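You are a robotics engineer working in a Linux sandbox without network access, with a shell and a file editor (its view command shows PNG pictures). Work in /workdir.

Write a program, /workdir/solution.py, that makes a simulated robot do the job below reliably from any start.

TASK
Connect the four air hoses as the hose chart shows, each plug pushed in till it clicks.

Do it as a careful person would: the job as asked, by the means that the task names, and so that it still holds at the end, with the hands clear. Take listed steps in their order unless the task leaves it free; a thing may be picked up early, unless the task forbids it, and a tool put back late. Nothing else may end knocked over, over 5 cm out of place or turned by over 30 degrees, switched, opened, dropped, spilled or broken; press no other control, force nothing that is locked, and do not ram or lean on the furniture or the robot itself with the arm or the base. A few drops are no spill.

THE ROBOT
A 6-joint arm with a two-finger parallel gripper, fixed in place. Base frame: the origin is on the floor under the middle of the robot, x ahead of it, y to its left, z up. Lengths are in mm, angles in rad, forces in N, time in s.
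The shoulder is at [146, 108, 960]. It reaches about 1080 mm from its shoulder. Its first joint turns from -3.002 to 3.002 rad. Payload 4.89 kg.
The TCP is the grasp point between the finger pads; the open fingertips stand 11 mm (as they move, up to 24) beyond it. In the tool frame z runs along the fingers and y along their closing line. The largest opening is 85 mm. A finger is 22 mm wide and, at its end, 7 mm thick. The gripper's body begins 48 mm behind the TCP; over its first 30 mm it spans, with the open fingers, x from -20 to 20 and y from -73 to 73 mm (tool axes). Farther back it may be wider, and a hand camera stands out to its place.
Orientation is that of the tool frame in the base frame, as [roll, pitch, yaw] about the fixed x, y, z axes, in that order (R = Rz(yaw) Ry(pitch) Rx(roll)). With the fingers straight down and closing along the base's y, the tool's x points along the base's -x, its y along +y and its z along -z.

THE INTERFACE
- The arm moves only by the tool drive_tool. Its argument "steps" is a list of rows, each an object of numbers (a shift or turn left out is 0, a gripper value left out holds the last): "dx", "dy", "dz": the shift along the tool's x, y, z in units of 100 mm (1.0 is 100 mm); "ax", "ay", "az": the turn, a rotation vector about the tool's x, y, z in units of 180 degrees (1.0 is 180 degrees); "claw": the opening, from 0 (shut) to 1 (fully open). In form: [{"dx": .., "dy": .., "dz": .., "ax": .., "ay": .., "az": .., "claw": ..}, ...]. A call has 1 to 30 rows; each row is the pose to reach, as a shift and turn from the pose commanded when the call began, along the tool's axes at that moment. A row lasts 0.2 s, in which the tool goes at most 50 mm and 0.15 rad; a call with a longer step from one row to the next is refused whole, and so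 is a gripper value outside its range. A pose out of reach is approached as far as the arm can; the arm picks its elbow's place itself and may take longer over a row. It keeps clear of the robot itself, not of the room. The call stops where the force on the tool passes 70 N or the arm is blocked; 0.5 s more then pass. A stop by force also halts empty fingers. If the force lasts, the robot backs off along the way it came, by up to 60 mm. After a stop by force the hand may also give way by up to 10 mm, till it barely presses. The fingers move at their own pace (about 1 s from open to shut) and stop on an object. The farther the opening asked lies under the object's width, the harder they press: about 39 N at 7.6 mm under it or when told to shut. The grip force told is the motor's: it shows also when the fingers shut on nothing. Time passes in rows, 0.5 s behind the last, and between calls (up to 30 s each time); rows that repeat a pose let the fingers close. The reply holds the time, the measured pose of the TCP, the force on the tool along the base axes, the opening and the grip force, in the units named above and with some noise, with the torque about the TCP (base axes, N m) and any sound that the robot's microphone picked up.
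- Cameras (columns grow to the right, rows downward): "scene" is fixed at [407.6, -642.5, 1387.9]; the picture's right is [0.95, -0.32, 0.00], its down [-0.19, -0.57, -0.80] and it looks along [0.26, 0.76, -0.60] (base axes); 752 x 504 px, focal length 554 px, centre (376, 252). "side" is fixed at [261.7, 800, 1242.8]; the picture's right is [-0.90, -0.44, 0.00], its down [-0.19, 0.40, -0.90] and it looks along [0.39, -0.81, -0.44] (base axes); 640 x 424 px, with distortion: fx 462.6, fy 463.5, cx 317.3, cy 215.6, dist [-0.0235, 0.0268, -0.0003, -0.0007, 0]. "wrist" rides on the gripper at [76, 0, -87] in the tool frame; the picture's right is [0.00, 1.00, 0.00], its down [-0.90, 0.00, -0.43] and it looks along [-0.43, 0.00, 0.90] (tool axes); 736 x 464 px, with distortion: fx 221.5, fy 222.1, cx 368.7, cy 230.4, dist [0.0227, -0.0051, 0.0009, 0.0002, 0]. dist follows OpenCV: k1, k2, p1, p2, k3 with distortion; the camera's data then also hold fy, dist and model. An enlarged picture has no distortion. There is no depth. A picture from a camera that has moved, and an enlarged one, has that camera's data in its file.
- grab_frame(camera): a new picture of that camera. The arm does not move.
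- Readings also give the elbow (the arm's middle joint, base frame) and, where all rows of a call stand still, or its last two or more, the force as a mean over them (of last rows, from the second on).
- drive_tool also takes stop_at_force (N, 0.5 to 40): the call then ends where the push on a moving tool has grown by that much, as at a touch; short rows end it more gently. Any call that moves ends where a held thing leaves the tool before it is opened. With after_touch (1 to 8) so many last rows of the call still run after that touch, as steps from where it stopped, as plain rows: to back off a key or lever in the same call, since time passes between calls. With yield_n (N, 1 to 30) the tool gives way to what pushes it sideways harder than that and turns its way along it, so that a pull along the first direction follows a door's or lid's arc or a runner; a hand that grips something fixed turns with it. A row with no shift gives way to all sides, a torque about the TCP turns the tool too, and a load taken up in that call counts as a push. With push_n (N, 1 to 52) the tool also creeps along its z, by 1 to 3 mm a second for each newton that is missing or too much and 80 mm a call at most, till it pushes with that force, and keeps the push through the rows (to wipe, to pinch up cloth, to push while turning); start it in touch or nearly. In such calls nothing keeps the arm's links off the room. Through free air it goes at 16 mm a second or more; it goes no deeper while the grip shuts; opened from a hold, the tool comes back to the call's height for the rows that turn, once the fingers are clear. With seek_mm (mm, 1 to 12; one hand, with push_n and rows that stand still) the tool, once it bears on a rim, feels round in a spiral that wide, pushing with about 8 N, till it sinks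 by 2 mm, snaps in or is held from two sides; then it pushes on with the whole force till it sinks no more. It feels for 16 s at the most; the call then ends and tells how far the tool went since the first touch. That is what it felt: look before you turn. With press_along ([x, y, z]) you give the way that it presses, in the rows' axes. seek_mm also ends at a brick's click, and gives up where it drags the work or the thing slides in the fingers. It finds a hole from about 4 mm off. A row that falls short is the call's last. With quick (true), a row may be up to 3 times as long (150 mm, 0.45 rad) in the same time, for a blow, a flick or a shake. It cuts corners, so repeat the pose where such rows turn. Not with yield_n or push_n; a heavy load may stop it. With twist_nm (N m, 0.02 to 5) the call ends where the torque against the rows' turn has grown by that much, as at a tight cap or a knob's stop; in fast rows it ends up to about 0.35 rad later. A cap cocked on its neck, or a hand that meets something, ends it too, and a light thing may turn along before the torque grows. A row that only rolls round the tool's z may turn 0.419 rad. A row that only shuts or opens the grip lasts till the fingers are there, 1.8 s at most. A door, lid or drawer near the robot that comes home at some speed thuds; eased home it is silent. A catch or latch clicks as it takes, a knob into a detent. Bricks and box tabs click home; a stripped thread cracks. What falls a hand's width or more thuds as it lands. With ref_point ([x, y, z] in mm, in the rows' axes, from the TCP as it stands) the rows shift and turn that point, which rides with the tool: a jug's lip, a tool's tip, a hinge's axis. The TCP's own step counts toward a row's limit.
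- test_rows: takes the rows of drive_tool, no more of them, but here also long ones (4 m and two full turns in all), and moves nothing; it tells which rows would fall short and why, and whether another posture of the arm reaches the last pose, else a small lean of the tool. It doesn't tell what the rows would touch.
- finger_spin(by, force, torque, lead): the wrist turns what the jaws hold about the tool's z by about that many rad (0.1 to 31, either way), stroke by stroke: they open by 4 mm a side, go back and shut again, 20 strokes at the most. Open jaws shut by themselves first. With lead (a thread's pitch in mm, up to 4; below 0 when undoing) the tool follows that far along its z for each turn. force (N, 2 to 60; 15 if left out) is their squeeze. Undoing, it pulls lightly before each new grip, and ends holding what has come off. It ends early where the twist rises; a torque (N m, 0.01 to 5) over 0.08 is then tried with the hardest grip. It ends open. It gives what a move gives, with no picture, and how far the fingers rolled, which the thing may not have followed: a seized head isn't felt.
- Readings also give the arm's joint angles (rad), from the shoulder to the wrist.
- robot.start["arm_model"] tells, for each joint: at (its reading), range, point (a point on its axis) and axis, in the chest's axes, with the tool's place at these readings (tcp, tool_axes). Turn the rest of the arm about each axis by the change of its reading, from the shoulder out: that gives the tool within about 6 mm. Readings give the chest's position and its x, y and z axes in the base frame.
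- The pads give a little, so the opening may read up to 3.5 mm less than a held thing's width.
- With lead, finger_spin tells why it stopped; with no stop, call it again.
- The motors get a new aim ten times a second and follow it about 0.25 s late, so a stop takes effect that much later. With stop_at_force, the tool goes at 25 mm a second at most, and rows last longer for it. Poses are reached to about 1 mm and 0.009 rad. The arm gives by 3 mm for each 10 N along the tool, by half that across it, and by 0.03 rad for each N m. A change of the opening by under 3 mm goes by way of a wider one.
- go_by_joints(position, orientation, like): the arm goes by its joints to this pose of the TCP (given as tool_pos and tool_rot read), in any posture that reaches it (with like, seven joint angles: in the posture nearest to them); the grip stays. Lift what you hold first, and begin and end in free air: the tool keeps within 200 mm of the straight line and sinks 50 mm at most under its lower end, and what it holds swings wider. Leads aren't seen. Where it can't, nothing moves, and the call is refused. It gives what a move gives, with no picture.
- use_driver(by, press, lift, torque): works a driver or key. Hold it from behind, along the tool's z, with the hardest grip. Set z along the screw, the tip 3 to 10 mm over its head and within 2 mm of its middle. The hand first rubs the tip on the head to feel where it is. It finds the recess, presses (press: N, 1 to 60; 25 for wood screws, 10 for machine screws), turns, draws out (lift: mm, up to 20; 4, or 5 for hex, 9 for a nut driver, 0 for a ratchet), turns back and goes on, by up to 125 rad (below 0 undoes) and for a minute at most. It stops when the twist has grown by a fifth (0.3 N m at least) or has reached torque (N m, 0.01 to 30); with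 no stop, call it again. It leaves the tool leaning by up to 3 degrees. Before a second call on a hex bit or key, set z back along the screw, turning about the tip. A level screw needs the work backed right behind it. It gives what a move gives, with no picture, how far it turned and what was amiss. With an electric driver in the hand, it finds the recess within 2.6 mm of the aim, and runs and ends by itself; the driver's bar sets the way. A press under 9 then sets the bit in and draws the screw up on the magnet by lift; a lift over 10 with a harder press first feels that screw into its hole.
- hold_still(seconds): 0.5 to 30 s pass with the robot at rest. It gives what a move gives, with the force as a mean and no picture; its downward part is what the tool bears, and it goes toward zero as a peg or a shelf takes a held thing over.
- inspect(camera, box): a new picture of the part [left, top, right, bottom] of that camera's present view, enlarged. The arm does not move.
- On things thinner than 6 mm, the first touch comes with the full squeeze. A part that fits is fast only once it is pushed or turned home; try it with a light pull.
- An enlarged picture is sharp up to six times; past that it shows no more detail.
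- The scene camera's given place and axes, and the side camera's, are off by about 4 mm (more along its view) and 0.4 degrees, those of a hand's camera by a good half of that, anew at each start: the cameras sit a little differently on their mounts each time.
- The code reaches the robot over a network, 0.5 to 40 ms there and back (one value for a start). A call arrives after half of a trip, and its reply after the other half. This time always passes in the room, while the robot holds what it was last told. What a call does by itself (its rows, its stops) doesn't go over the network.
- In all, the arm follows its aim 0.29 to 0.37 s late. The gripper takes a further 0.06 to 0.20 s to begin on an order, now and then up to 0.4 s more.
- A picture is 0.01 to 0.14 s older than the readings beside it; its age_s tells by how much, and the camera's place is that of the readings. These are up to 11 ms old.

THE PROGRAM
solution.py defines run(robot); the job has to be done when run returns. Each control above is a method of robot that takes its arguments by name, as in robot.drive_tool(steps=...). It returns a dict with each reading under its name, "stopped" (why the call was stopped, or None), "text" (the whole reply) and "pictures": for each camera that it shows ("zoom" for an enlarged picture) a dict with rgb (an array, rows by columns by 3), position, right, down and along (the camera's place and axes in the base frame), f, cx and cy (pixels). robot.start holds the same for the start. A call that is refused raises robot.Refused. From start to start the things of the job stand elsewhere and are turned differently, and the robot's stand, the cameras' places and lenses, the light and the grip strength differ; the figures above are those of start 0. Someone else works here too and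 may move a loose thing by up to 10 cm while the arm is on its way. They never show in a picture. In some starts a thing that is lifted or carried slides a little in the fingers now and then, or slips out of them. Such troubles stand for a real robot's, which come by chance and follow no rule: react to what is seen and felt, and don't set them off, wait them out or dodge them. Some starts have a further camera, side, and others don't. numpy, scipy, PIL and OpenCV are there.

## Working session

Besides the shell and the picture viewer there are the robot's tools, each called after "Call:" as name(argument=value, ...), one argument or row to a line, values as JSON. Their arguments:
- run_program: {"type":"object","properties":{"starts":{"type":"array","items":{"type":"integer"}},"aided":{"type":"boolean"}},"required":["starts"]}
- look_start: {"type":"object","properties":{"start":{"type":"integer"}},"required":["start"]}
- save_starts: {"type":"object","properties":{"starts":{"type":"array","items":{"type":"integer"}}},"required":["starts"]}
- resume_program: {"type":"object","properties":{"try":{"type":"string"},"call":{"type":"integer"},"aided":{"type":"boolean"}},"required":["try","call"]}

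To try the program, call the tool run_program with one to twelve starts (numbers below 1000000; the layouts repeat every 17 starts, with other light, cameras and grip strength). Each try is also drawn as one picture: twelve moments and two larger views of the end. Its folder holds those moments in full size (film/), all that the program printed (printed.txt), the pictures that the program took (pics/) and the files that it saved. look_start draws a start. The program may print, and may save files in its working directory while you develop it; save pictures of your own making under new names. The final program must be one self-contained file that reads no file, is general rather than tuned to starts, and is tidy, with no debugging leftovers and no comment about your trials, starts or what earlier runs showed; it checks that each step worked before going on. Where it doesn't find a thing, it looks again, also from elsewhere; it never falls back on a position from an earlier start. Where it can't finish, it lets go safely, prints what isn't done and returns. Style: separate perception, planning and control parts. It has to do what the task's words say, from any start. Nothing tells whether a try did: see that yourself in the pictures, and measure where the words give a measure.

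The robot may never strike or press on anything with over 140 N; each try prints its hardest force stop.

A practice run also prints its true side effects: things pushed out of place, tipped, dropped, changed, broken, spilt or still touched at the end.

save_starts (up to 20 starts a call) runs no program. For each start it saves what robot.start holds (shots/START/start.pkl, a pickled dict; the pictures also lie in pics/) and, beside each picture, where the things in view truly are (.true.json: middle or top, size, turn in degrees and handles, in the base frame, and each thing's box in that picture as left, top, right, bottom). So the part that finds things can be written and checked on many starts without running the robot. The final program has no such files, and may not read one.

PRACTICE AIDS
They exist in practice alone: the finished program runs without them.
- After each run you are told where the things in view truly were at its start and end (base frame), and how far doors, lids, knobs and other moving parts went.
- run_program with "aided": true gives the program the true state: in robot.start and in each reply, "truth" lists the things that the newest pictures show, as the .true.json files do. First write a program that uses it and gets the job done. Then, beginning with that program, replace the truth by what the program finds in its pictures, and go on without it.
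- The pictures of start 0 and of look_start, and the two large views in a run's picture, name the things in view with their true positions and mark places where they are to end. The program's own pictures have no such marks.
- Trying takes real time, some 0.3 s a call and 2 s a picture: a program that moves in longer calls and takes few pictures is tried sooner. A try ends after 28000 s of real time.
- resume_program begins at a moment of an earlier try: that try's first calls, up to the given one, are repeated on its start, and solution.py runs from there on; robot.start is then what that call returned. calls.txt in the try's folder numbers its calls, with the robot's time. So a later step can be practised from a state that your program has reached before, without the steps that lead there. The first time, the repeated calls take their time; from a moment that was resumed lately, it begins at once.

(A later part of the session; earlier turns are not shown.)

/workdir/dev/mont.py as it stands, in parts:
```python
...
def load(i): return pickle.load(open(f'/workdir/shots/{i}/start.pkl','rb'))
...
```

View /workdir/dev/m_wrist0.jpg

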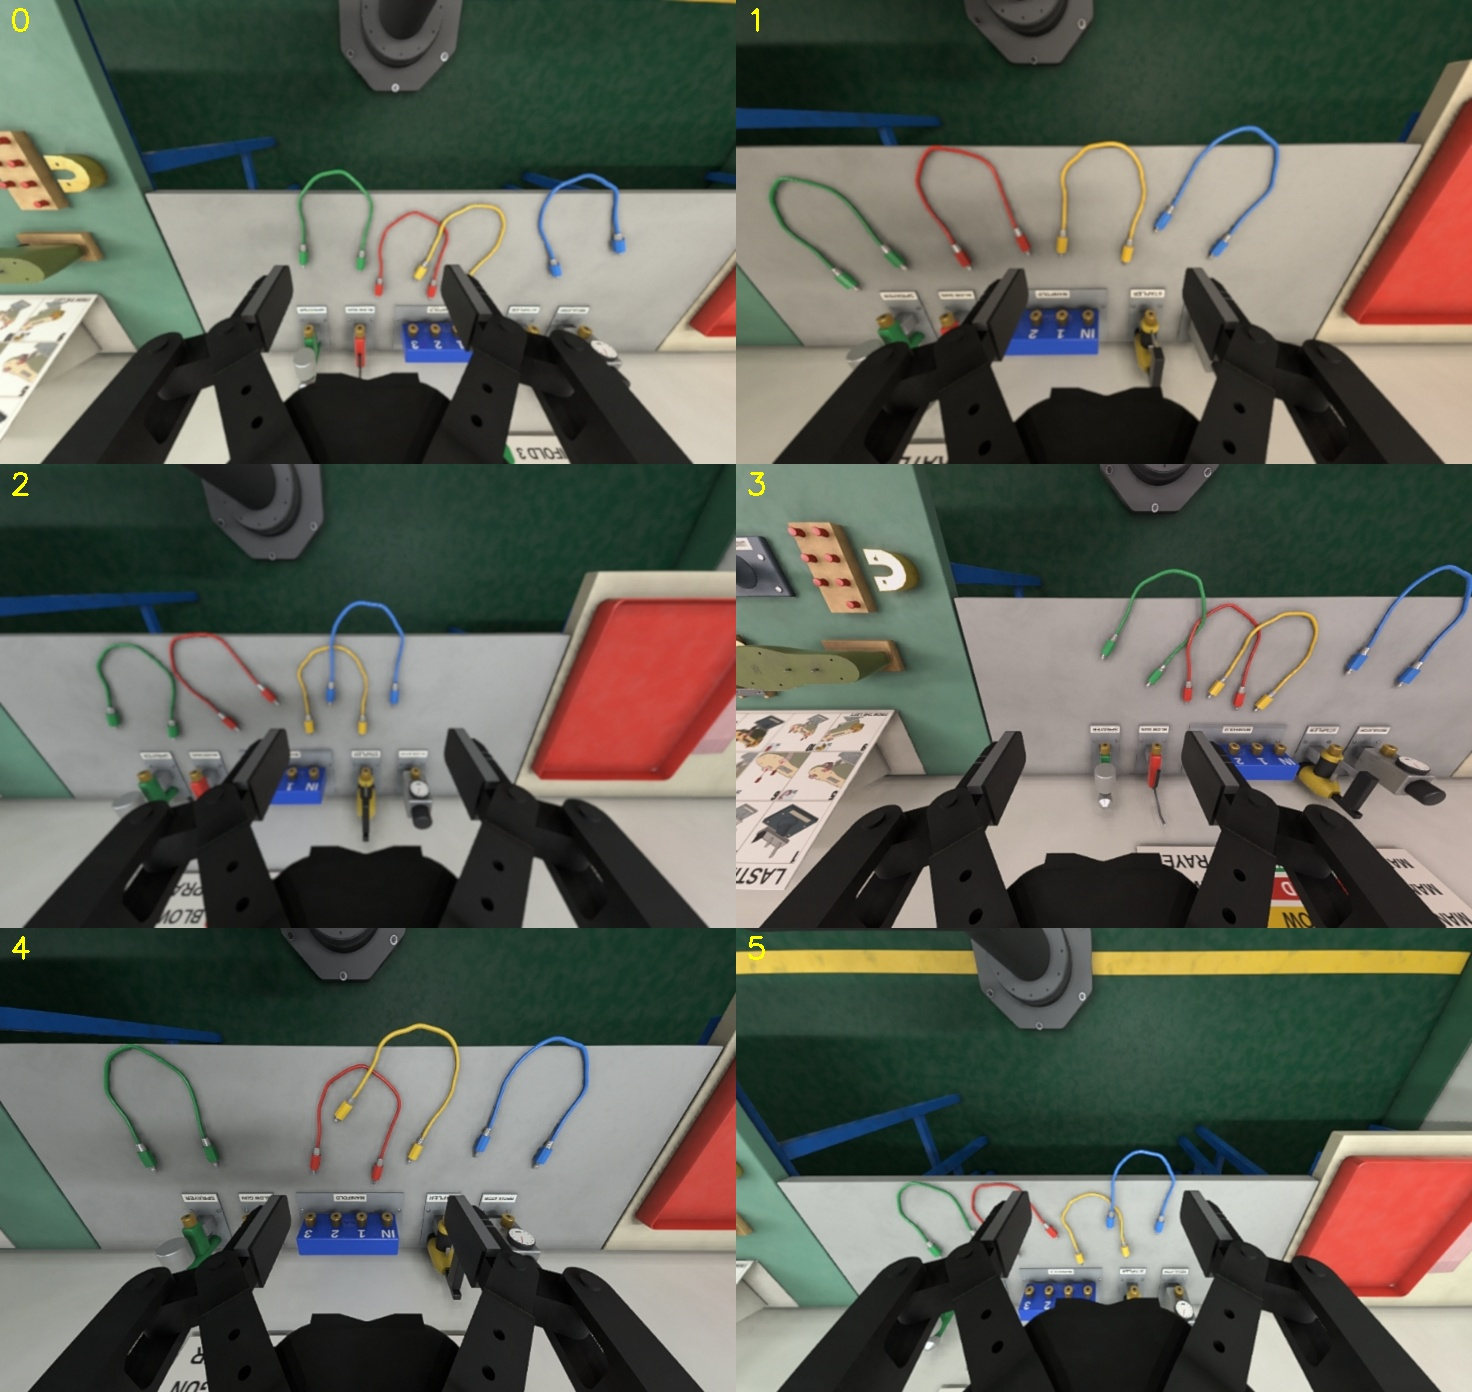

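```bash
cd /workdir; cat > dev/cam.py <<'E'
import numpy as np,cv2,json,pickle,glob
class Cam:
    def __init__(s,p):
        s.p=np.array(p['position'],float); s.R=np.array([p['right'],p['down'],p['along']],float).T
        u,_,v=np.linalg.svd(s.R); s.R=u@v
        s.K=np.array([[p['f'],0,p['cx']],[0,p.get('fy',p['f']),p['cy']],[0,0,1.]]); s.d=np.array(p.get('dist',[0]*5),float)
        s.rgb=p.get('rgb')
    def ray(s,uv):
        n=cv2.undistortPoints(np.array(uv,float).reshape(-1,1,2),s.K,s.d).reshape(-1,2)
        r=np.c_[n,np.ones(len(n))]@s.R.T; return r/np.linalg.norm(r,axis=1,keepdims=True)
    def proj(s,P):
        q=(np.atleast_2d(P)-s.p)@s.R
        return cv2.projectPoints(q.astype(float),np.zeros(3),np.zeros(3),s.K,s.d)[0].reshape(-1,2)
def tri(obs):
    A=np.zeros((3,3));b=np.zeros(3)
    for c,uv in obs:
        r=c.ray(uv)[0];M=np.eye(3)-np.outer(r,r);A+=M;b+=M@c.p
    return np.linalg.solve(A,b)
def loadpic(png):
    p=json.load(open(png[:-4]+'.json')); p['rgb']=cv2.imread(png)[:,:,::-1].copy(); return p
E
cd dev; python3 -c "
from cam import *
s=pickle.load(open('../shots/0/start.pkl','rb'))['pictures']
sc,w,sd=[Cam(s[k]) for k in ('scene','wrist','side')]
print(tri([(sc,(538,391)),(w,(308,329))]))
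print(tri([(sc,(497,333)),(w,(360,329))]))
print(tri([(sc,(461,284)),(w,(413,328))]))
print(tri([(sc,(450,266)),(w,(437,328))]))
print(tri([(sc,(405,201)),(sd,(199,268))]))
print(tri([(sc,(386,175)),(sd,(153,301))]))
"
```

```text
[ 767.29397188 -255.76446904  787.81792644]
[ 768.77868749 -140.26438703  786.67293602]
[765.85149133 -21.60947612 787.41475029]
[772.25964725  34.40156019 781.66841951]
[770.36734984 252.81225991 788.87075775]
[770.77881798 366.87585424 790.19651016]
```

```bash
cd /workdir; cat > solution.py <<'E'
import numpy as np, pickle
from scipy.spatial.transform import Rotation as Rot
def frame(yaw=0,tilt=0):
    return (Rot.from_euler('z',yaw,degrees=True)*Rot.from_euler('y',-tilt,degrees=True)).as_matrix()@np.diag([-1.,1,-1])
class Arm:
    def __init__(s,robot):
        s.r=robot; s.take(robot.start); s.cp,s.cR=s.p.copy(),s.R.copy()
    def take(s,o):
        s.o=o; s.p=np.array(o['tool_pos'],float); s.R=Rot.from_euler('xyz',o['tool_rot']).as_matrix()
    def go(s,p,R,claw=None,step=40,**kw):
        p=np.array(p,float)
        d=s.cR.T@(p-s.cp); w=Rot.from_matrix(s.cR.T@R).as_rotvec()
        n=int(max(1,np.ceil(np.linalg.norm(d)/step),np.ceil(np.linalg.norm(w)/0.12)))
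        rows=[]
        for k in list(range(1,n+1))+[n]:
            a=d*k/n/100;b=w*k/n/np.pi
            row=dict(dx=a[0],dy=a[1],dz=a[2],ax=b[0],ay=b[1],az=b[2])
            if claw is not None: row['claw']=claw
            rows.append({k:float(v) for k,v in row.items()})
        o=s.r.drive_tool(steps=rows,**kw); s.take(o); s.cp,s.cR=p,R
        print('go',p,'->',s.p,np.round(Rot.from_matrix(R.T@s.R).as_rotvec(),4),list(o['pictures']),o['stopped'])
        return o
def run(robot):
    a=Arm(robot)
    o=a.go([680,50,1000],frame(0,0)); print(o['text']); print(o.keys())
    o=robot.grab_frame(camera='wrist'); print(o['text'])
    for y in (-256,-140,50,253,367):
        a.go([720,y,850],frame(0,20))
        robot.grab_frame(camera='wrist')
        o=robot.inspect(camera='wrist',box=[248,150,488,310]); 
    print(o['text']); print({k:(v if k!='rgb' else v.shape) for k,v in o['pictures']['zoom'].items()})
    a.go([629,277,800],frame(29,0),claw=0.45)
    robot.grab_frame(camera='wrist')
    robot.inspect(camera='wrist',box=[278,170,458,290])
    robot.inspect(camera='side',box=[220,280,340,390])
    robot.inspect(camera='side',box=[90,210,240,340])
    robot.inspect(camera='scene',box=[490,320,640,440])
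    robot.inspect(camera='scene',box=[400,200,520,320])
    robot.inspect(camera='scene',box=[380,410,470,470])
    robot.inspect(camera='scene',box=[220,150,300,230])
E
```

```text
(no output)
```

Call:
run_program(
  starts=[0],
  aided=true,
)

```text
start 0: the program ran to its end; ended at 15 s after 26 calls; force stops 0; side effects: none; picture: runs/002_start0/film.png
truly, at the start (base frame, mm): blue air hose middle [500.0, 274.0, 744.0]; blue hose plug middle [570.0, 382.0, 748.0], turned -61.0 degrees; blue hose plug middle [629.0, 277.0, 748.0], turned -61.0 degrees; yellow air hose middle [552.0, 86.0, 746.0]; yellow hose plug middle [674.0, 84.0, 748.0], turned -120.0 degrees; yellow hose plug middle [637.0, -8.0, 749.0], turned -111.0 degrees; red air hose middle [571.0, -29.0, 744.0]; red hose plug middle [687.0, 23.0, 748.0], turned -94.0 degrees; red hose plug middle [683.0, -97.0, 748.0], turned -94.0 degrees; green air hose middle [493.0, -182.0, 744.0]; green hose plug middle [613.0, -136.0, 748.0], turned -97.0 degrees; green hose plug middle [599.0, -255.0, 748.0], turned -97.0 degrees
truly, at the end (base frame, mm): blue air hose middle [500.0, 274.0, 744.0]; blue hose plug middle [570.0, 382.0, 748.0], turned -61.0 degrees; blue hose plug middle [629.0, 277.0, 748.0], turned -61.0 degrees; yellow air hose middle [552.0, 86.0, 746.0]; yellow hose plug middle [674.0, 84.0, 748.0], turned -120.0 degrees; yellow hose plug middle [637.0, -8.0, 749.0], turned -111.0 degrees; red air hose middle [571.0, -29.0, 744.0]; red hose plug middle [687.0, 23.0, 748.0], turned -94.0 degrees; red hose plug middle [683.0, -97.0, 748.0], turned -94.0 degrees; green air hose middle [493.0, -182.0, 744.0]; green hose plug middle [613.0, -136.0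, 748.0], turned -97.0 degrees; green hose plug middle [599.0, -255.0, 748.0], turned -97.0 degrees
go [ 680.   50. 1000.] -> [680.2  46.4 999.7] [-0.0006  0.002  -0.0006] [] None
time_s: 2.5
tool_pos: [680.2, 46.4, 999.7]
tool_rot: [3.141, -0.002, -3.141]
force: [0.0, 0.5, -0.1]
ft_torque: [0.01, 0.01, 0.02]
finger_gap: 85.4
gripper_force: 0.1
joint angles: [-0.143, 0.323, 0.0, 1.564, 1.885, 1.573, -0.143]
elbow: [194.0, -13.3, 1362.3]
joints allow a turn about the tool's z of: [3.142, -2.793]
chest position: [-0.1, 0.1, 959.9]
chest axes: [[1.0, 0.0001, 0.0], [-0.0001, 1.0, 0.0], [0.0, 0.0, 1.0]]
dict_keys(['stopped', 'text', 'time_s', 'tool_pos', 'tool_rot', 'force', 'ft_torque', 'finger_gap', 'gripper_force', 'joint angles', 'elbow', "joints allow a turn about the tool's z of", 'chest position', 'chest axes', 'truth', 'pictures'])
taken
go [ 720. -256.  850.] -> [ 723.8 -258.2  853.1] [-0.0014  0.0031  0.0006] [] None
go [ 720. -140.  850.] -> [ 719.5 -141.1  852.7] [0.0018 0.0021 0.0006] [] None
go [720.  50. 850.] -> [721.3  46.7 850.9] [0.0018 0.0021 0.0006] [] None
go [720. 253. 850.] -> [721.9 251.7 848.5] [0.0018 0.0021 0.0006] [] None
go [720. 367. 850.] -> [724.2 366.6 848.1] [0.0018 0.0021 0.0006] [] None
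2.90 times; it has an f, cx and cy of its own
{'position': array([623.7, 365.9, 904.3]), 'right': array([-1.7e-03,  1.0e+00,  4.0e-04]), 'down': array([0.7021, 0.0008, 0.7121]), 'along': array([ 0.7121,  0.0015, -0.7021]), 'f': 641.7, 'cx': 370.0, 'cy': 231.7, 'age_s': 0.035, 'rgb': (461, 736, 3)}
go [629. 277. 800.] -> [631.  277.4 798.5] [-0.0016  0.002   0.0006] [] None
```

```bash
cd /workdir; ls runs/002_start0 runs/002_start0/pics; cat runs/002_start0/calls.txt | cut -c1-200; cat > dev/sheet.py <<'E'
import sys,cv2,numpy as np
# sheet.py out cols width files...
out,cols,W=sys.argv[1],int(sys.argv[2]),int(sys.argv[3])
ims=[]
for f in sys.argv[4:]:
    im=cv2.imread(f); h=int(im.shape[0]*W/im.shape[1]); im=cv2.resize(im,(W,h),interpolation=cv2.INTER_AREA)
    cv2.putText(im,f.split('/')[-1][:-4],(5,16),0,0.5,(0,255,255),1); ims.append(im)
rows=[]
for k in range(0,len(ims),cols):
    r=ims[k:k+cols]; H=max(i.shape[0] for i in r)
    r=[np.vstack([i,np.zeros((H-i.shape[0],W,3),np.uint8)]) for i in r]
    while len(r)<cols: r.append(r[0]*0)
    rows.append(np.hstack(r))
cv2.imwrite(out,np.vstack(rows))
E
```

```text
runs/002_start0:
calls.txt
film
film.png
pics
printed.txt
solution.py

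runs/002_start0/pics:
000_scene.json
000_scene.png
000_side.json
000_side.png
000_wrist.json
000_wrist.png
002_wrist.json
002_wrist.png
005_wrist.json
005_wrist.png
006_zoom.json
006_zoom.png
008_wrist.json
008_wrist.png
009_zoom.json
009_zoom.png
011_wrist.json
011_wrist.png
012_zoom.json
012_zoom.png
015_wrist.json
015_wrist.png
016_zoom.json
016_zoom.png
018_wrist.json
018_wrist.png
019_zoom.json
019_zoom.png
021_wrist.json
021_wrist.png
022_zoom.json
022_zoom.png
023_zoom.json
023_zoom.png
024_zoom.json
024_zoom.png
025_zoom.json
025_zoom.png
026_zoom.json
026_zoom.png
027_zoom.json
027_zoom.png
028_zoom.json
028_zoom.png
1 2.5 s drive_tool
2 2.5 s grab_frame
3 5.2 s drive_tool
4 5.2 s grab_frame
5 5.3 s inspect
6 6.7 s drive_tool
7 6.8 s grab_frame
8 6.8 s inspect
9 8.6 s drive_tool
10 8.7 s grab_frame
11 8.7 s inspect
12 10.9 s drive_tool
13 11.0 s grab_frame
14 11.0 s inspect
15 12.6 s drive_tool
16 12.6 s grab_frame
17 12.7 s inspect
18 14.7 s drive_tool
19 14.8 s grab_frame
20 14.8 s inspect
21 14.9 s inspect
22 14.9 s inspect
23 15.0 s inspect
24 15.0 s inspect
25 15.1 s inspect
26 15.1 s inspect
```

```bash
cd /workdir; P=runs/002_start0/pics; python3 dev/sheet.py dev/s.jpg 2 736 $P/002_wrist.png $P/011_wrist.png $P/006_zoom.png $P/012_zoom.png $P/016_zoom.png $P/019_zoom.png; python3 dev/sheet.py dev/s2.jpg 2 700 $P/021_wrist.png $P/022_zoom.png $P/024_zoom.png $P/025_zoom.png $P/027_zoom.png $P/023_zoom.png
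```

```text
(no output)
```

View /workdir/dev/s.jpg

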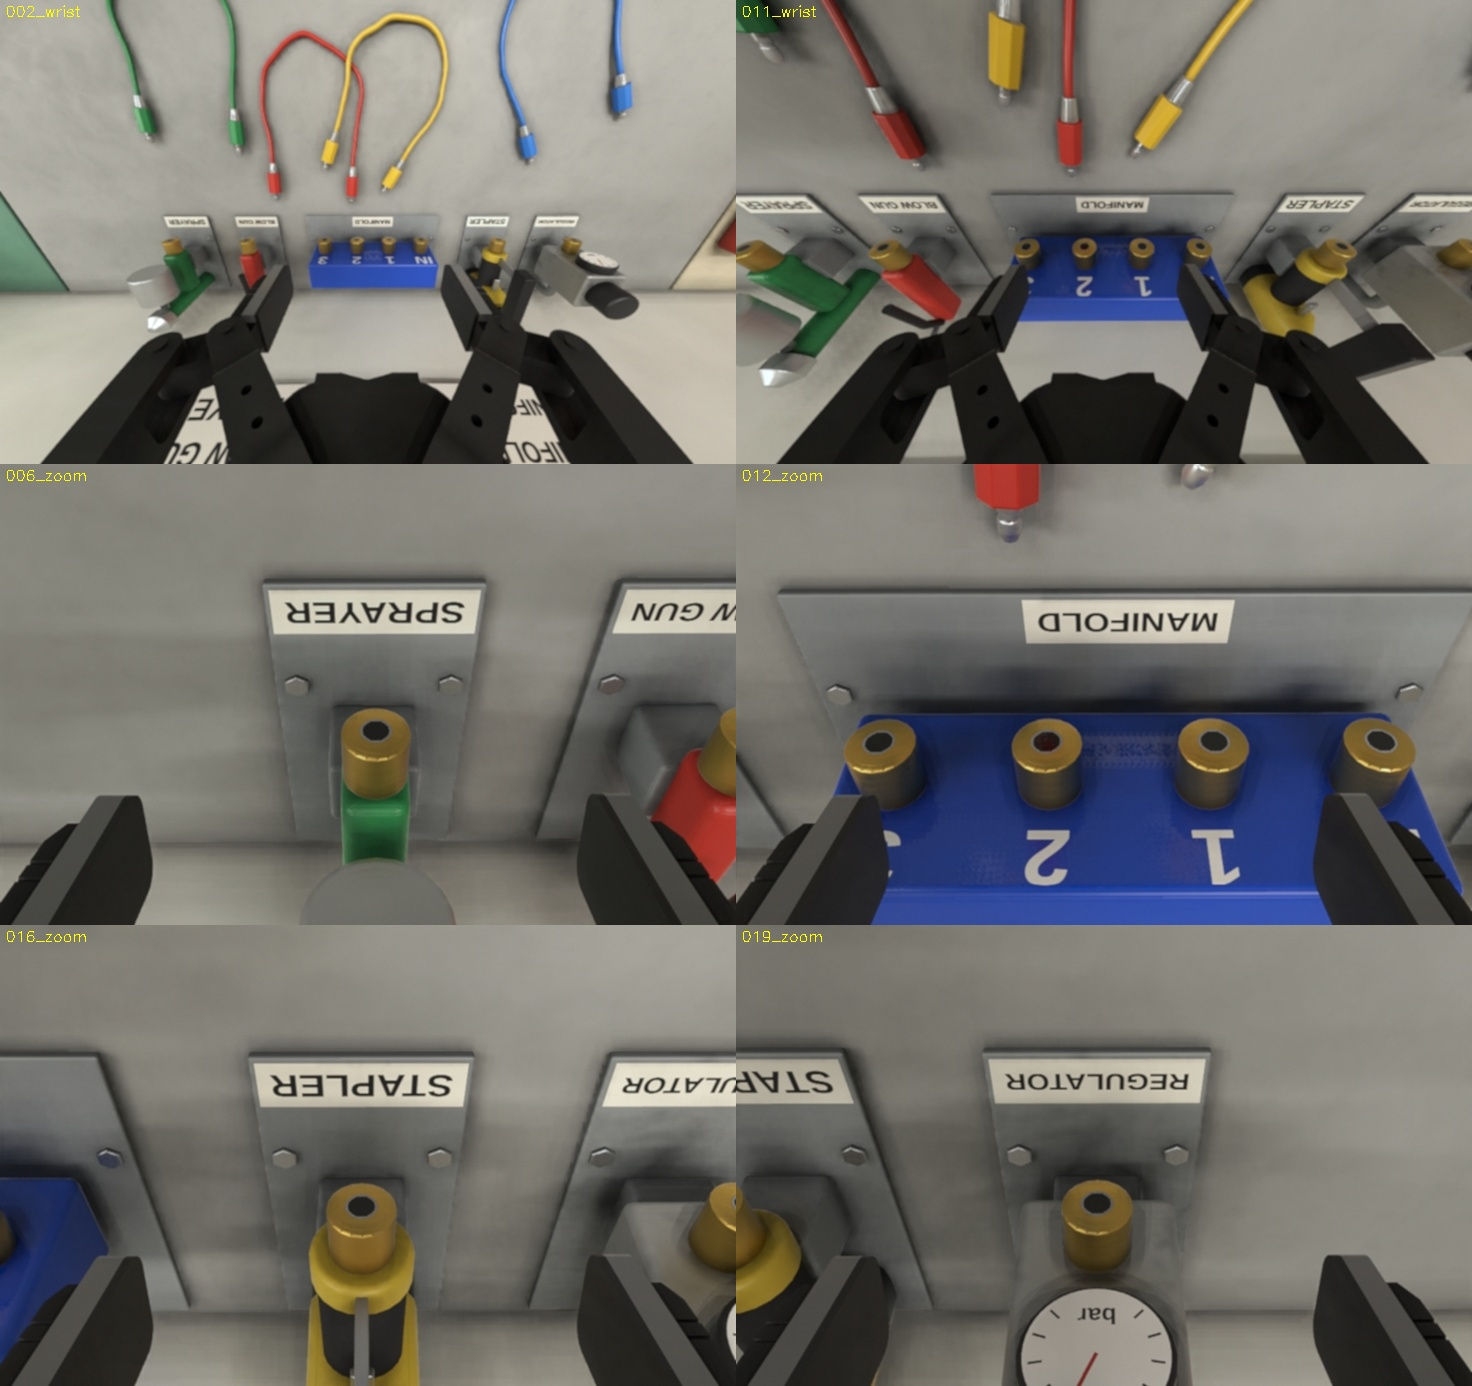

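View /workdir/dev/s2.jpg

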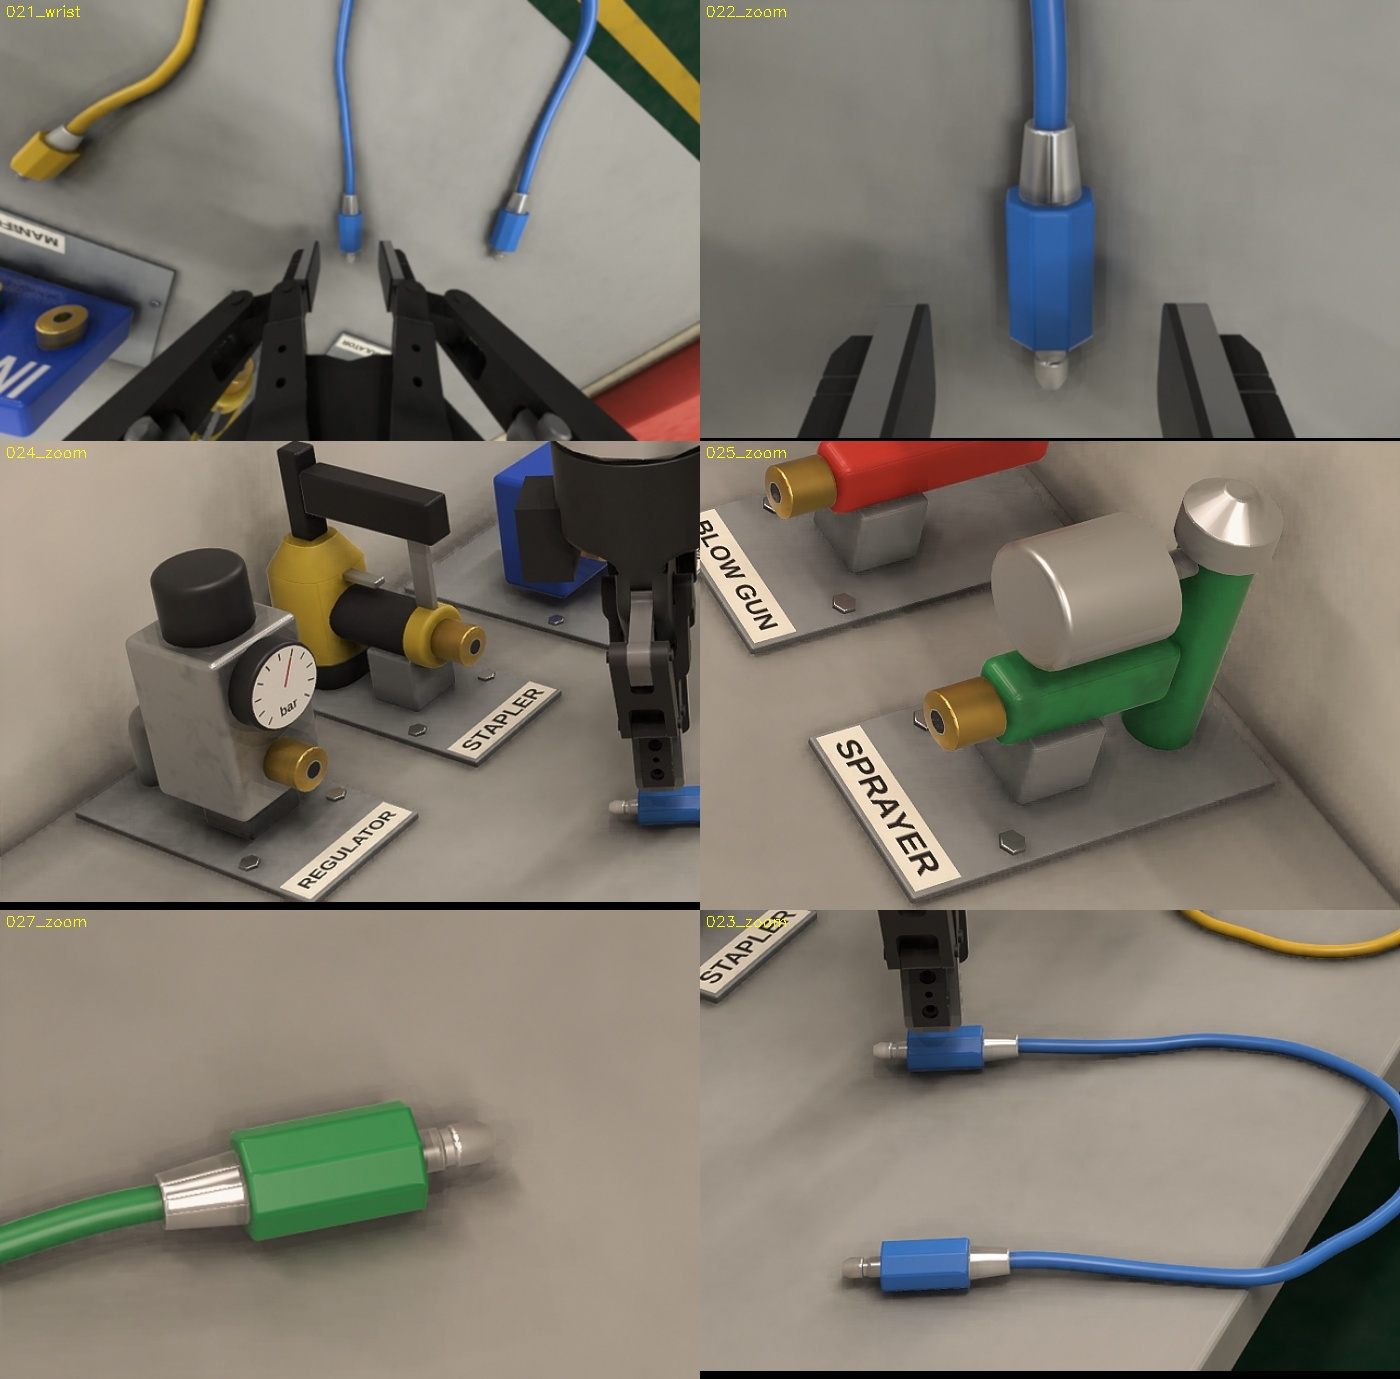

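```bash
cd /workdir/dev; python3 -c "
from cam import *
P='../runs/002_start0/pics/'
C=lambda n:Cam(loadpic(P+n+'.png'))
k=736/700
z=C('024_zoom');print(z.rgb.shape)
a=C('019_zoom');b=C('016_zoom');s=C('006_zoom');m=C('012_zoom');sc=C('025_zoom');print(sc.rgb.shape)
kz=z.rgb.shape[1]/700;ks=sc.rgb.shape[1]/700
print('reg',tri([(a,(1097-736,1203-925)),(z,(314*kz,(770-441)*kz))]))
print('sta',tri([(b,(362,1206-925)),(z,(476*kz,(646-441)*kz))]))
print('spr',tri([(s,(376,731-464)),(sc,((937-700)*ks,(721-441)*ks))]))
for u,v in ((878,742),(1047,741),(1213,741),(1381,740)):
    r=m.ray((u-736,v-464))[0]; print(m.p+r*(788-m.p[2])/r[2])
for c,uv in ((a,(1097-736,1203-925)),(b,(362,1206-925)),(s,(376,731-464))):
    r=c.ray(uv)[0]; t=(788-c.p[2])/r[2]; print(c.p+r*t, 'dia',71*t/c.K[0,0],'hole',27*t/c.K[0,0])
"
```

```text
(422, 640, 3)
(504, 752, 3)
reg [767.91049142 363.52198272 781.96325996]
sta [766.51705134 248.66715812 783.36156421]
spr [ 766.15095189 -254.77033799  786.5394891 ]
[760.38027324 -18.56537871 788.        ]
[759.89033736  29.60587855 788.        ]
[759.83835962  76.81841374 788.        ]
[759.35041824 124.47080956 788.        ]
[760.02662521 363.67166024 788.        ] dia 19.828248730538835 hole 7.540319939782375
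[760.10592917 248.77758254 788.        ] dia 20.053339415827832 hole 7.625917806019034
[ 760.84372045 -256.17450695  788.        ] dia 20.312797642413774 hole 7.724585018946081
```

```bash
cd /workdir; cat > dev/base0.py <<'E'
import numpy as np, pickle
from scipy.spatial.transform import Rotation as Rot
np.set_printoptions(precision=2,suppress=True,linewidth=150)
def frame(yaw=0,tilt=0):
    return (Rot.from_euler('z',yaw,degrees=True)*Rot.from_euler('y',-tilt,degrees=True)).as_matrix()@np.diag([-1.,1,-1])
class Arm:
    def __init__(s,robot):
        s.r=robot; s.take(robot.start); s.cp,s.cR=s.p.copy(),s.R.copy()
    def take(s,o,tag=''):
        s.o=o; s.p=np.array(o['tool_pos'],float); s.R=Rot.from_euler('xyz',o['tool_rot']).as_matrix()
        if tag: print(tag,o['time_s'],'p',s.p,'err',s.p-s.cp,np.degrees(Rot.from_matrix(s.R@s.cR.T).as_rotvec()),'F',o['force'],o['ft_torque'],'gap',o['finger_gap'],o['gripper_force'],o['stopped'],{k:v for k,v in o.items() if k not in ('stopped', 'text', 'time_s', 'tool_pos', 'tool_rot', 'force', 'ft_torque', 'finger_gap', 'gripper_force', 'joint angles', 'elbow', "joints allow a turn about the tool's z of", 'chest position', 'chest axes', 'truth', 'pictures')})
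    def hold(s,t=0.5):
        s.take(s.r.hold_still(seconds=t),'hold')
    def go(s,p,R,claw=None,step=40,rest=1,**kw):
        p=np.array(p,float)
        d=s.cR.T@(p-s.cp); w=Rot.from_matrix(s.cR.T@R).as_rotvec()
        n=int(max(1,np.ceil(np.linalg.norm(d)/step),np.ceil(np.linalg.norm(w)/0.12)))
        rows=[]
        for k in list(range(1,n+1))+[n]*rest:
            a=d*k/n/100;b=w*k/n/np.pi
            row=dict(dx=a[0],dy=a[1],dz=a[2],ax=b[0],ay=b[1],az=b[2])
            if claw is not None: row['claw']=claw
            rows.append({k:float(v) for k,v in row.items()})
        o=s.r.drive_tool(steps=rows,**kw); s.cp,s.cR=p,R; s.take(o,'go')
        if o['stopped']: print(o['text']); s.cp=s.p.copy()
        return o
E
cat dev/base0.py > solution.py; cat >> solution.py <<'E'
def run(robot):
    a=Arm(robot)
    T=12
    a.go([680,50,1000],frame(0,0)); a.hold(); a.hold(); a.hold(2)
    a.go([720,367,900],frame(0,T)); a.hold(); a.hold(); a.hold(2)
    c=np.array([570,382,748.5]); u=np.array([np.cos(np.radians(29)),np.sin(np.radians(29)),0])
    R=frame(29,T)
    g=c-2*u-R[:,2]*13
    a.go(g+[0,0,50],R,claw=0.4); a.hold(); a.hold()
    robot.inspect(camera='wrist',box=[278,170,458,290])
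    a.go(g,R,step=15); a.hold(); a.hold()
    robot.inspect(camera='wrist',box=[278,200,458,320])
    robot.inspect(camera='side',box=[210,330,290,390])
    a.go(g,R,claw=0.0,rest=0); a.hold()
    robot.inspect(camera='wrist',box=[278,200,458,320])
    robot.inspect(camera='side',box=[210,330,290,390])
    a.go(g+[0,0,40],R,step=15); a.hold()
    robot.inspect(camera='wrist',box=[278,200,458,320])
    R=frame(0,T)
    a.go(np.array([768-45,367,788])-R[:,2]*13,R,step=20); a.hold(); a.hold()
    robot.inspect(camera='wrist',box=[278,200,458,320])
    robot.inspect(camera='side',box=[130,260,230,330])
    robot.grab_frame(camera='scene')
    o=robot.grab_frame(camera='side'); print(o['truth'])
E
```

```text
(no output)
```

Call:
run_program(
  starts=[0],
  aided=true,
)

```text
start 0: the program ran to its end; ended at 32 s after 31 calls; force stops 0; side effects: blue hose a is still touched; picture: runs/003_start0/film.png
truly, at the start (base frame, mm): blue air hose middle [500.0, 274.0, 744.0]; blue hose plug middle [570.0, 382.0, 748.0], turned -61.0 degrees; blue hose plug middle [629.0, 277.0, 748.0], turned -61.0 degrees; yellow air hose middle [552.0, 86.0, 746.0]; yellow hose plug middle [674.0, 84.0, 748.0], turned -120.0 degrees; yellow hose plug middle [637.0, -8.0, 749.0], turned -111.0 degrees; red air hose middle [571.0, -29.0, 744.0]; red hose plug middle [687.0, 23.0, 748.0], turned -94.0 degrees; red hose plug middle [683.0, -97.0, 748.0], turned -94.0 degrees; green air hose middle [493.0, -182.0, 744.0]; green hose plug middle [613.0, -136.0, 748.0], turned -97.0 degrees; green hose plug middle [599.0, -255.0, 748.0], turned -97.0 degrees
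truly, at the end (base frame, mm): blue air hose middle [590.0, 319.0, 754.0]; blue hose plug middle [726.0, 367.0, 781.0], turned -90.0 degrees; blue hose plug middle [676.0, 227.0, 749.0], turned -104.0 degrees; yellow air hose middle [552.0, 86.0, 746.0]; yellow hose plug middle [674.0, 84.0, 748.0], turned -120.0 degrees; yellow hose plug middle [637.0, -8.0, 749.0], turned -111.0 degrees; red air hose middle [571.0, -29.0, 744.0]; red hose plug middle [687.0, 23.0, 748.0], turned -94.0 degrees; red hose plug middle [683.0, -97.0, 748.0], turned -94.0 degrees; green air hose middle [493.0, -182.0, 744.0]; green hose plug middle [613.0, -136.0, 748.0], turned -97.0 degrees; green hose plug middle [599.0, -255.0, 748.0], turned -97.0 degrees
.91 -0.82 -1.12] [ 0.13 -0.16 -0.08] F [0.3, 0.6, -0.1] [-0.02, -0.02, 0.03] gap 16.3 37.8 None {'mean force': [-0.15, -0.16, -0.52]}
go 29.7 p [720.6 367.  798.9] err [ 0.3   0.   -1.82] [ 0.03 -0.09 -0.31] F [-0.1, 0.5, 0.2] [-0.03, 0.02, 0.0] gap 16.3 37.9 None {}
hold 30.7 p [721.  367.  798.6] err [ 0.7   0.   -2.12] [ 0.03 -0.09 -0.31] F [-0.4, 1.0, -0.4] [-0.02, -0.01, 0.0] gap 16.3 37.4 None {'mean force': [0.0, 0.16, -0.3]}
hold 31.8 p [720.9 366.9 798.6] err [ 0.6  -0.1  -2.12] [ 0.03  0.03 -0.31] F [0.1, -0.1, 0.1] [-0.01, -0.02, -0.01] gap 16.3 36.9 None {'mean force': [0.0, -0.19, -0.09]}
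[{'name': 'blue air hose', 'centre': [590.0, 319.0, 754.0], 'corners': [[536.0, 280.0, 743.0], [649.0, 234.0, 749.0], [699.0, 367.0, 781.0], [550.0, 365.0, 752.0]], 'top_z': 781.0}, {'name': 'blue hose plug', 'centre': [726.0, 367.0, 781.0], 'size': [17.0, 17.0, 58.0], 'yaw': -90.0, 'tilt': 90, 'foot_top_z': [772.0, 789.0]}, {'name': 'blue hose plug', 'centre': [676.0, 227.0, 749.0], 'size': [17.0, 17.0, 58.0], 'yaw': -104.0, 'tilt': 90, 'foot_top_z': [740.0, 757.0]}, {'name': 'yellow air hose', 'centre': [552.0, 86.0, 746.0], 'corners': [[492.0, 67.0, 747.0], [612.0, 2.0, 750.0], [651.0, 98.0, 748.0], [518.0, 142.0, 743.0]], 'top_z': 750.0}, {'name': 'yellow hose plug', 'centre': [674.0, 84.0, 748.0], 'size': [17.0, 17.0, 58.0], 'yaw': -120.0, 'tilt': 90, 'foot_top_z': [740.0, 757.0]}, {'name': 'yellow hose plug', 'centre': [637.0, -8.0, 749.0], 'size': [17.0, 17.0, 58.0], 'yaw': -111.0, 'tilt': 88, 'foot_top_z': [739.0, 759.0]}, {'name': 'red air hose', 'centre': [571.0, -29.0, 744.0], 'corners': [[532.0, -78.0, 743.0], [656.0, -94.0, 748.0], [660.0, 25.0, 748.0], [540.0, 32.0, 743.0]], 'top_z': 748.0}, {'name': 'red hose plug', 'centre': [687.0, 23.0, 748.0], 'size': [17.0, 17.0, 58.0], 'yaw': -94.0, 'tilt': 90, 'foot_top_z': [740.0, 757.0]}, {'name': 'red hose plug', 'centre': [683.0, -97.0, 748.0], 'size': [17.0, 17.0, 58.0], 'yaw': -94.0, 'tilt': 90, 'foot_top_z': [740.0, 757.0]}, {'name': 'green air hose', 'centre': [493.0, -182.0, 744.0], 'corners': [[440.0, -219.0, 742.0], [572.0, -252.0, 748.0], [586.0, -133.0, 748.0], [468.0, -123.0, 743.0]], 'top_z': 748.0}, {'name': 'green hose plug', 'centre': [613.0, -136.0, 748.0], 'size': [17.0, 17.0, 58.0], 'yaw': -97.0, 'tilt': 90, 'foot_top_z': [740.0, 757.0]}, {'name': 'green hose plug', 'centre': [599.0, -255.0, 748.0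], 'size': [17.0, 17.0, 58.0], 'yaw': -97.0, 'tilt': 90, 'foot_top_z': [740.0, 757.0]}]
```

```bash
cd /workdir; grep -v "^\[{" runs/003_start0/printed.txt | cut -c1-190; P=runs/003_start0/pics; python3 dev/sheet.py dev/s.jpg 3 560 $(ls $P/*zoom.png) $(ls $P/0[1-9]*scene.png)
```

```text
go 2.5 p [ 680.7   46.9 1000. ] err [ 0.7 -3.1  0. ] [0.03 0.11 0.03] F [0.0, 0.5, 0.0] [0.01, 0.01, 0.02] gap 85.4 0.1 None {}
hold 3.5 p [ 680.7   46.5 1000.2] err [ 0.7 -3.5  0.2] [0.03 0.   0.03] F [-0.5, 0.7, -0.3] [-0.01, -0.02, -0.03] gap 85.4 0.1 None {'mean force': [0.07, -0.16, -0.02]}
hold 4.6 p [ 680.7   46.5 1000.2] err [ 0.7 -3.5  0.2] [0.03 0.   0.03] F [0.1, -0.1, 0.0] [0.01, -0.01, -0.01] gap 85.4 0.0 None {'mean force': [0.11, -0.22, 0.15]}
hold 7.1 p [ 680.7   46.5 1000.2] err [ 0.7 -3.5  0.2] [0.03 0.   0.03] F [0.8, -0.2, 1.1] [-0.02, -0.04, -0.02] gap 85.4 0.0 None {'mean force': [0.23, 0.11, 0.02]}
go 9.7 p [723.6 365.5 902.9] err [ 3.6 -1.5  2.9] [0.03 0.08 0.21] F [1.1, -0.1, 0.0] [-0.01, -0.01, 0.02] gap 85.4 0.2 None {}
hold 10.8 p [723.7 365.1 903. ] err [ 3.7 -1.9  3. ] [0.09 0.08 0.11] F [-0.8, -0.5, 0.6] [0.02, 0.0, 0.0] gap 85.4 0.1 None {'mean force': [0.35, -0.22, -0.13]}
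hold 11.8 p [723.7 365.1 902.9] err [ 3.7 -1.9  2.9] [0.03 0.08 0.21] F [-0.1, -0.2, 0.2] [0.02, 0.0, 0.02] gap 85.4 0.2 None {'mean force': [-0.1, -0.03, 0.06]}
hold 14.3 p [723.7 365.1 902.9] err [ 3.7 -1.9  2.9] [0.03 0.08 0.21] F [0.9, -0.3, 0.1] [0.0, 0.02, 0.01] gap 85.4 0.0 None {'mean force': [0.04, 0.03, -0.09]}
go 16.1 p [564.5 378.9 810.6] err [-1.39 -0.82 -0.62] [-0.06 -0.07  0.01] F [0.6, -0.2, 0.8] [0.01, 0.0, 0.0] gap 33.9 0.2 None {}
hold 17.2 p [564.6 379.  810.6] err [-1.29 -0.72 -0.62] [-0.12  0.03 -0.11] F [-0.1, -0.3, -0.7] [0.01, 0.0, 0.0] gap 33.9 0.0 None {'mean force': [-0.16, 0.0, -0.17]}
hold 18.2 p [564.6 379.  810.6] err [-1.29 -0.72 -0.62] [-0.12  0.03 -0.11] F [-0.3, 0.2, 0.3] [0.03, -0.02, 0.0] gap 33.9 0.1 None {'mean force': [-0.03, -0.1, -0.14]}
go 19.9 p [566.6 378.4 764.9] err [ 0.71 -1.32  3.68] [-0.02  0.08 -0.08] F [-2.5, 0.1, 8.0] [0.0, 0.09, 0.03] gap 33.9 0.1 None {}
hold 20.9 p [566.6 378.4 764.9] err [ 0.71 -1.32  3.68] [-0.02  0.08 -0.08] F [-2.5, -0.5, 7.9] [-0.03, 0.1, -0.03] gap 33.9 0.0 None {'mean force': [-2.36, 0.04, 8.21]}
hold 21.9 p [566.6 378.4 764.9] err [ 0.71 -1.32  3.68] [-0.02  0.08 -0.08] F [-2.4, 0.1, 8.1] [0.0, 0.11, -0.03] gap 33.9 0.1 None {'mean force': [-2.65, 0.03, 8.06]}
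go 23.6 p [566.7 378.2 765.8] err [ 0.81 -1.52  4.58] [ 0.13 -0.16 -0.08] F [-1.8, -1.6, 12.1] [-0.02, 0.1, 0.02] gap 16.3 37.1 None {'mean force': [-1.91, -1.28, 10.67]}
hold 24.7 p [566.7 378.2 765.8] err [ 0.81 -1.52  4.58] [ 0.13 -0.16 -0.08] F [-2.2, -0.7, 12.6] [-0.05, 0.12, 0.01] gap 16.3 37.7 None {'mean force': [-2.55, -1.3, 12.0]}
go 26.2 p [567.7 378.9 800.2] err [ 1.81 -0.82 -1.02] [ 0.13 -0.16 -0.08] F [0.1, 1.0, -0.7] [0.02, 0.01, 0.0] gap 16.3 37.5 None {}
hold 27.2 p [567.8 378.9 800.1] err [ 1.91 -0.82 -1.12] [ 0.13 -0.16 -0.08] F [0.3, 0.6, -0.1] [-0.02, -0.02, 0.03] gap 16.3 37.8 None {'mean force': [-0.15, -0.16, -0.52]}
go 29.7 p [720.6 367.  798.9] err [ 0.3   0.   -1.82] [ 0.03 -0.09 -0.31] F [-0.1, 0.5, 0.2] [-0.03, 0.02, 0.0] gap 16.3 37.9 None {}
hold 30.7 p [721.  367.  798.6] err [ 0.7   0.   -2.12] [ 0.03 -0.09 -0.31] F [-0.4, 1.0, -0.4] [-0.02, -0.01, 0.0] gap 16.3 37.4 None {'mean force': [0.0, 0.16, -0.3]}
hold 31.8 p [720.9 366.9 798.6] err [ 0.6  -0.1  -2.12] [ 0.03  0.03 -0.31] F [0.1, -0.1, 0.1] [-0.01, -0.02, -0.01] gap 16.3 36.9 None {'mean force': [0.0, -0.19, -0.09]}
```

View /workdir/dev/s.jpg

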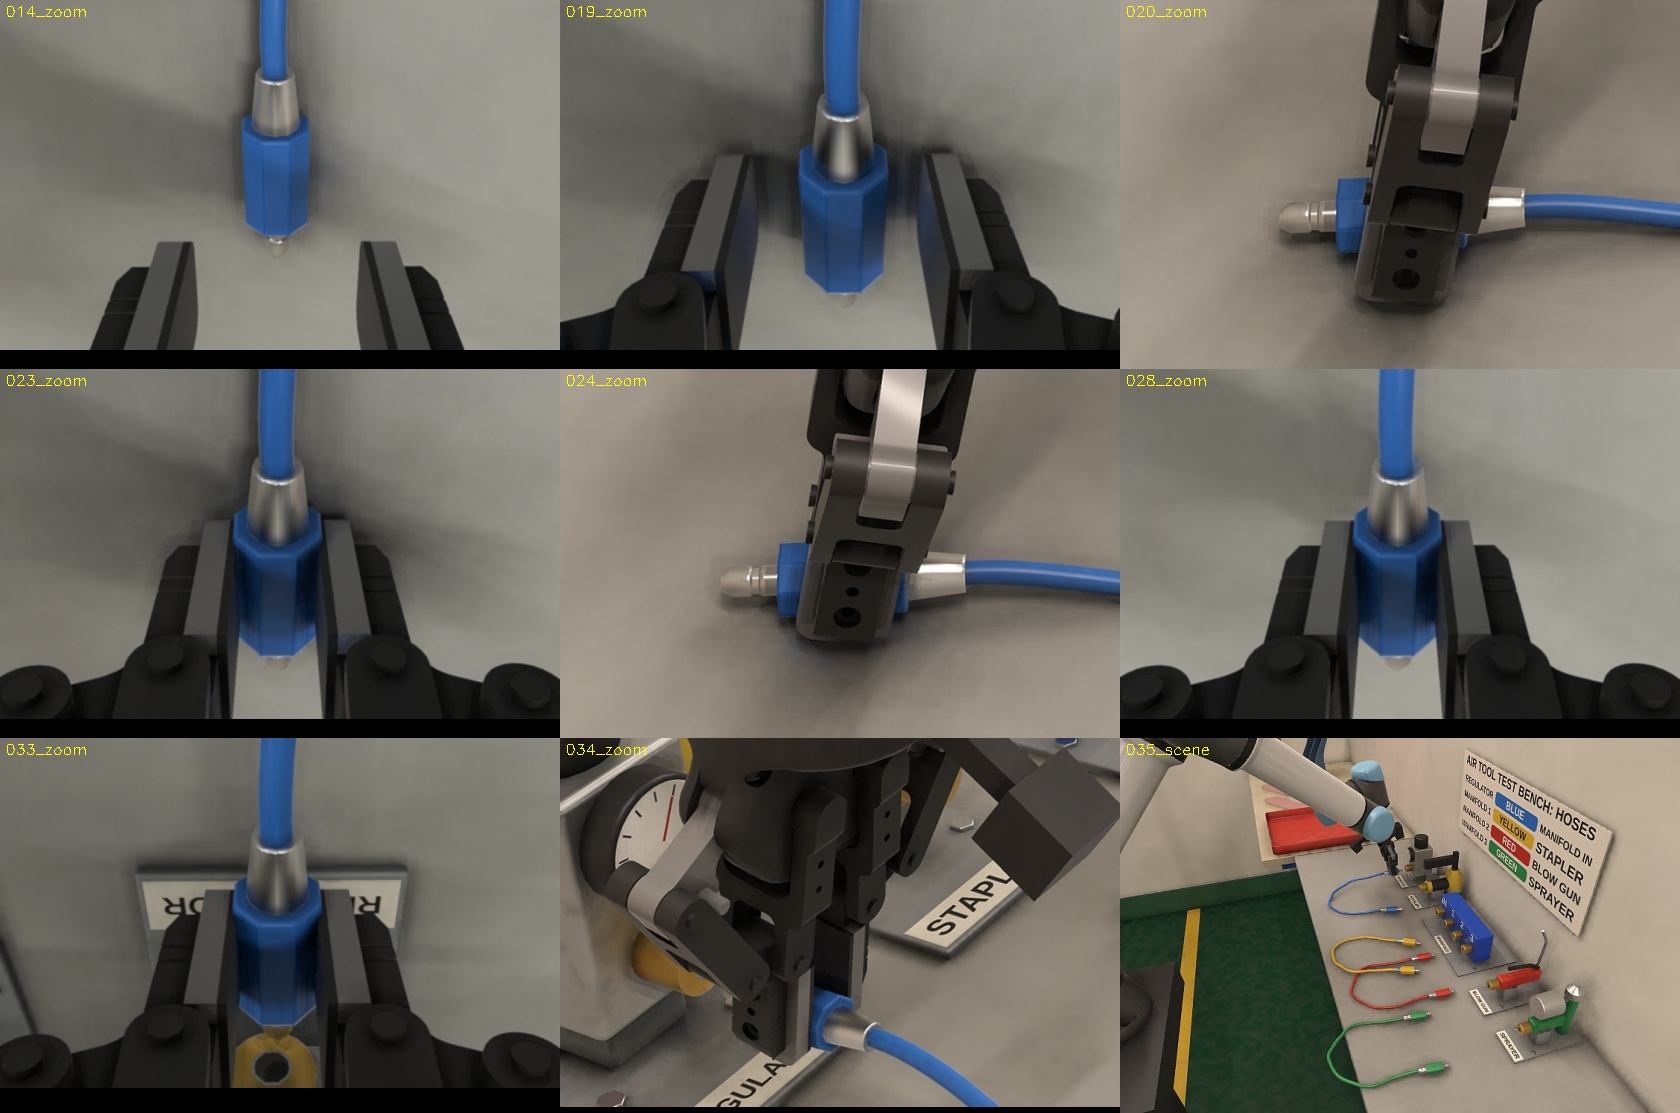

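Call:
save_starts(
  starts=[17,18,19,20,34,51,1000,1001,1002,50003,50004,50005,777777,777778,900000,900001,900002,123456],
)

```text
shots/17: start.pkl, pics/000_scene.true.json, pics/000_wrist.true.json, pics/000_side.true.json
shots/18: start.pkl, pics/000_scene.true.json, pics/000_wrist.true.json, pics/000_side.true.json
shots/19: start.pkl, pics/000_scene.true.json, pics/000_wrist.true.json, pics/000_side.true.json
shots/20: start.pkl, pics/000_scene.true.json, pics/000_wrist.true.json, pics/000_side.true.json
shots/34: start.pkl, pics/000_scene.true.json, pics/000_wrist.true.json, pics/000_side.true.json
shots/51: start.pkl, pics/000_scene.true.json, pics/000_wrist.true.json, pics/000_side.true.json
shots/1000: start.pkl, pics/000_scene.true.json, pics/000_wrist.true.json, pics/000_side.true.json
shots/1001: start.pkl, pics/000_scene.true.json, pics/000_wrist.true.json, pics/000_side.true.json
shots/1002: start.pkl, pics/000_scene.true.json, pics/000_wrist.true.json, pics/000_side.true.json
shots/50003: start.pkl, pics/000_scene.true.json, pics/000_wrist.true.json, pics/000_side.true.json
shots/50004: start.pkl, pics/000_scene.true.json, pics/000_wrist.true.json, pics/000_side.true.json
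shots/50005: start.pkl, pics/000_scene.true.json, pics/000_wrist.true.json, pics/000_side.true.json
shots/777777: start.pkl, pics/000_scene.true.json, pics/000_wrist.true.json, pics/000_side.true.json
shots/777778: start.pkl, pics/000_scene.true.json, pics/000_wrist.true.json, pics/000_side.true.json
shots/900000: start.pkl, pics/000_scene.true.json, pics/000_wrist.true.json, pics/000_side.true.json
shots/900001: start.pkl, pics/000_scene.true.json, pics/000_wrist.true.json, pics/000_side.true.json
shots/900002: start.pkl, pics/000_scene.true.json, pics/000_wrist.true.json, pics/000_side.true.json
shots/123456: start.pkl, pics/000_scene.true.json, pics/000_wrist.true.json, pics/000_side.true.json
```

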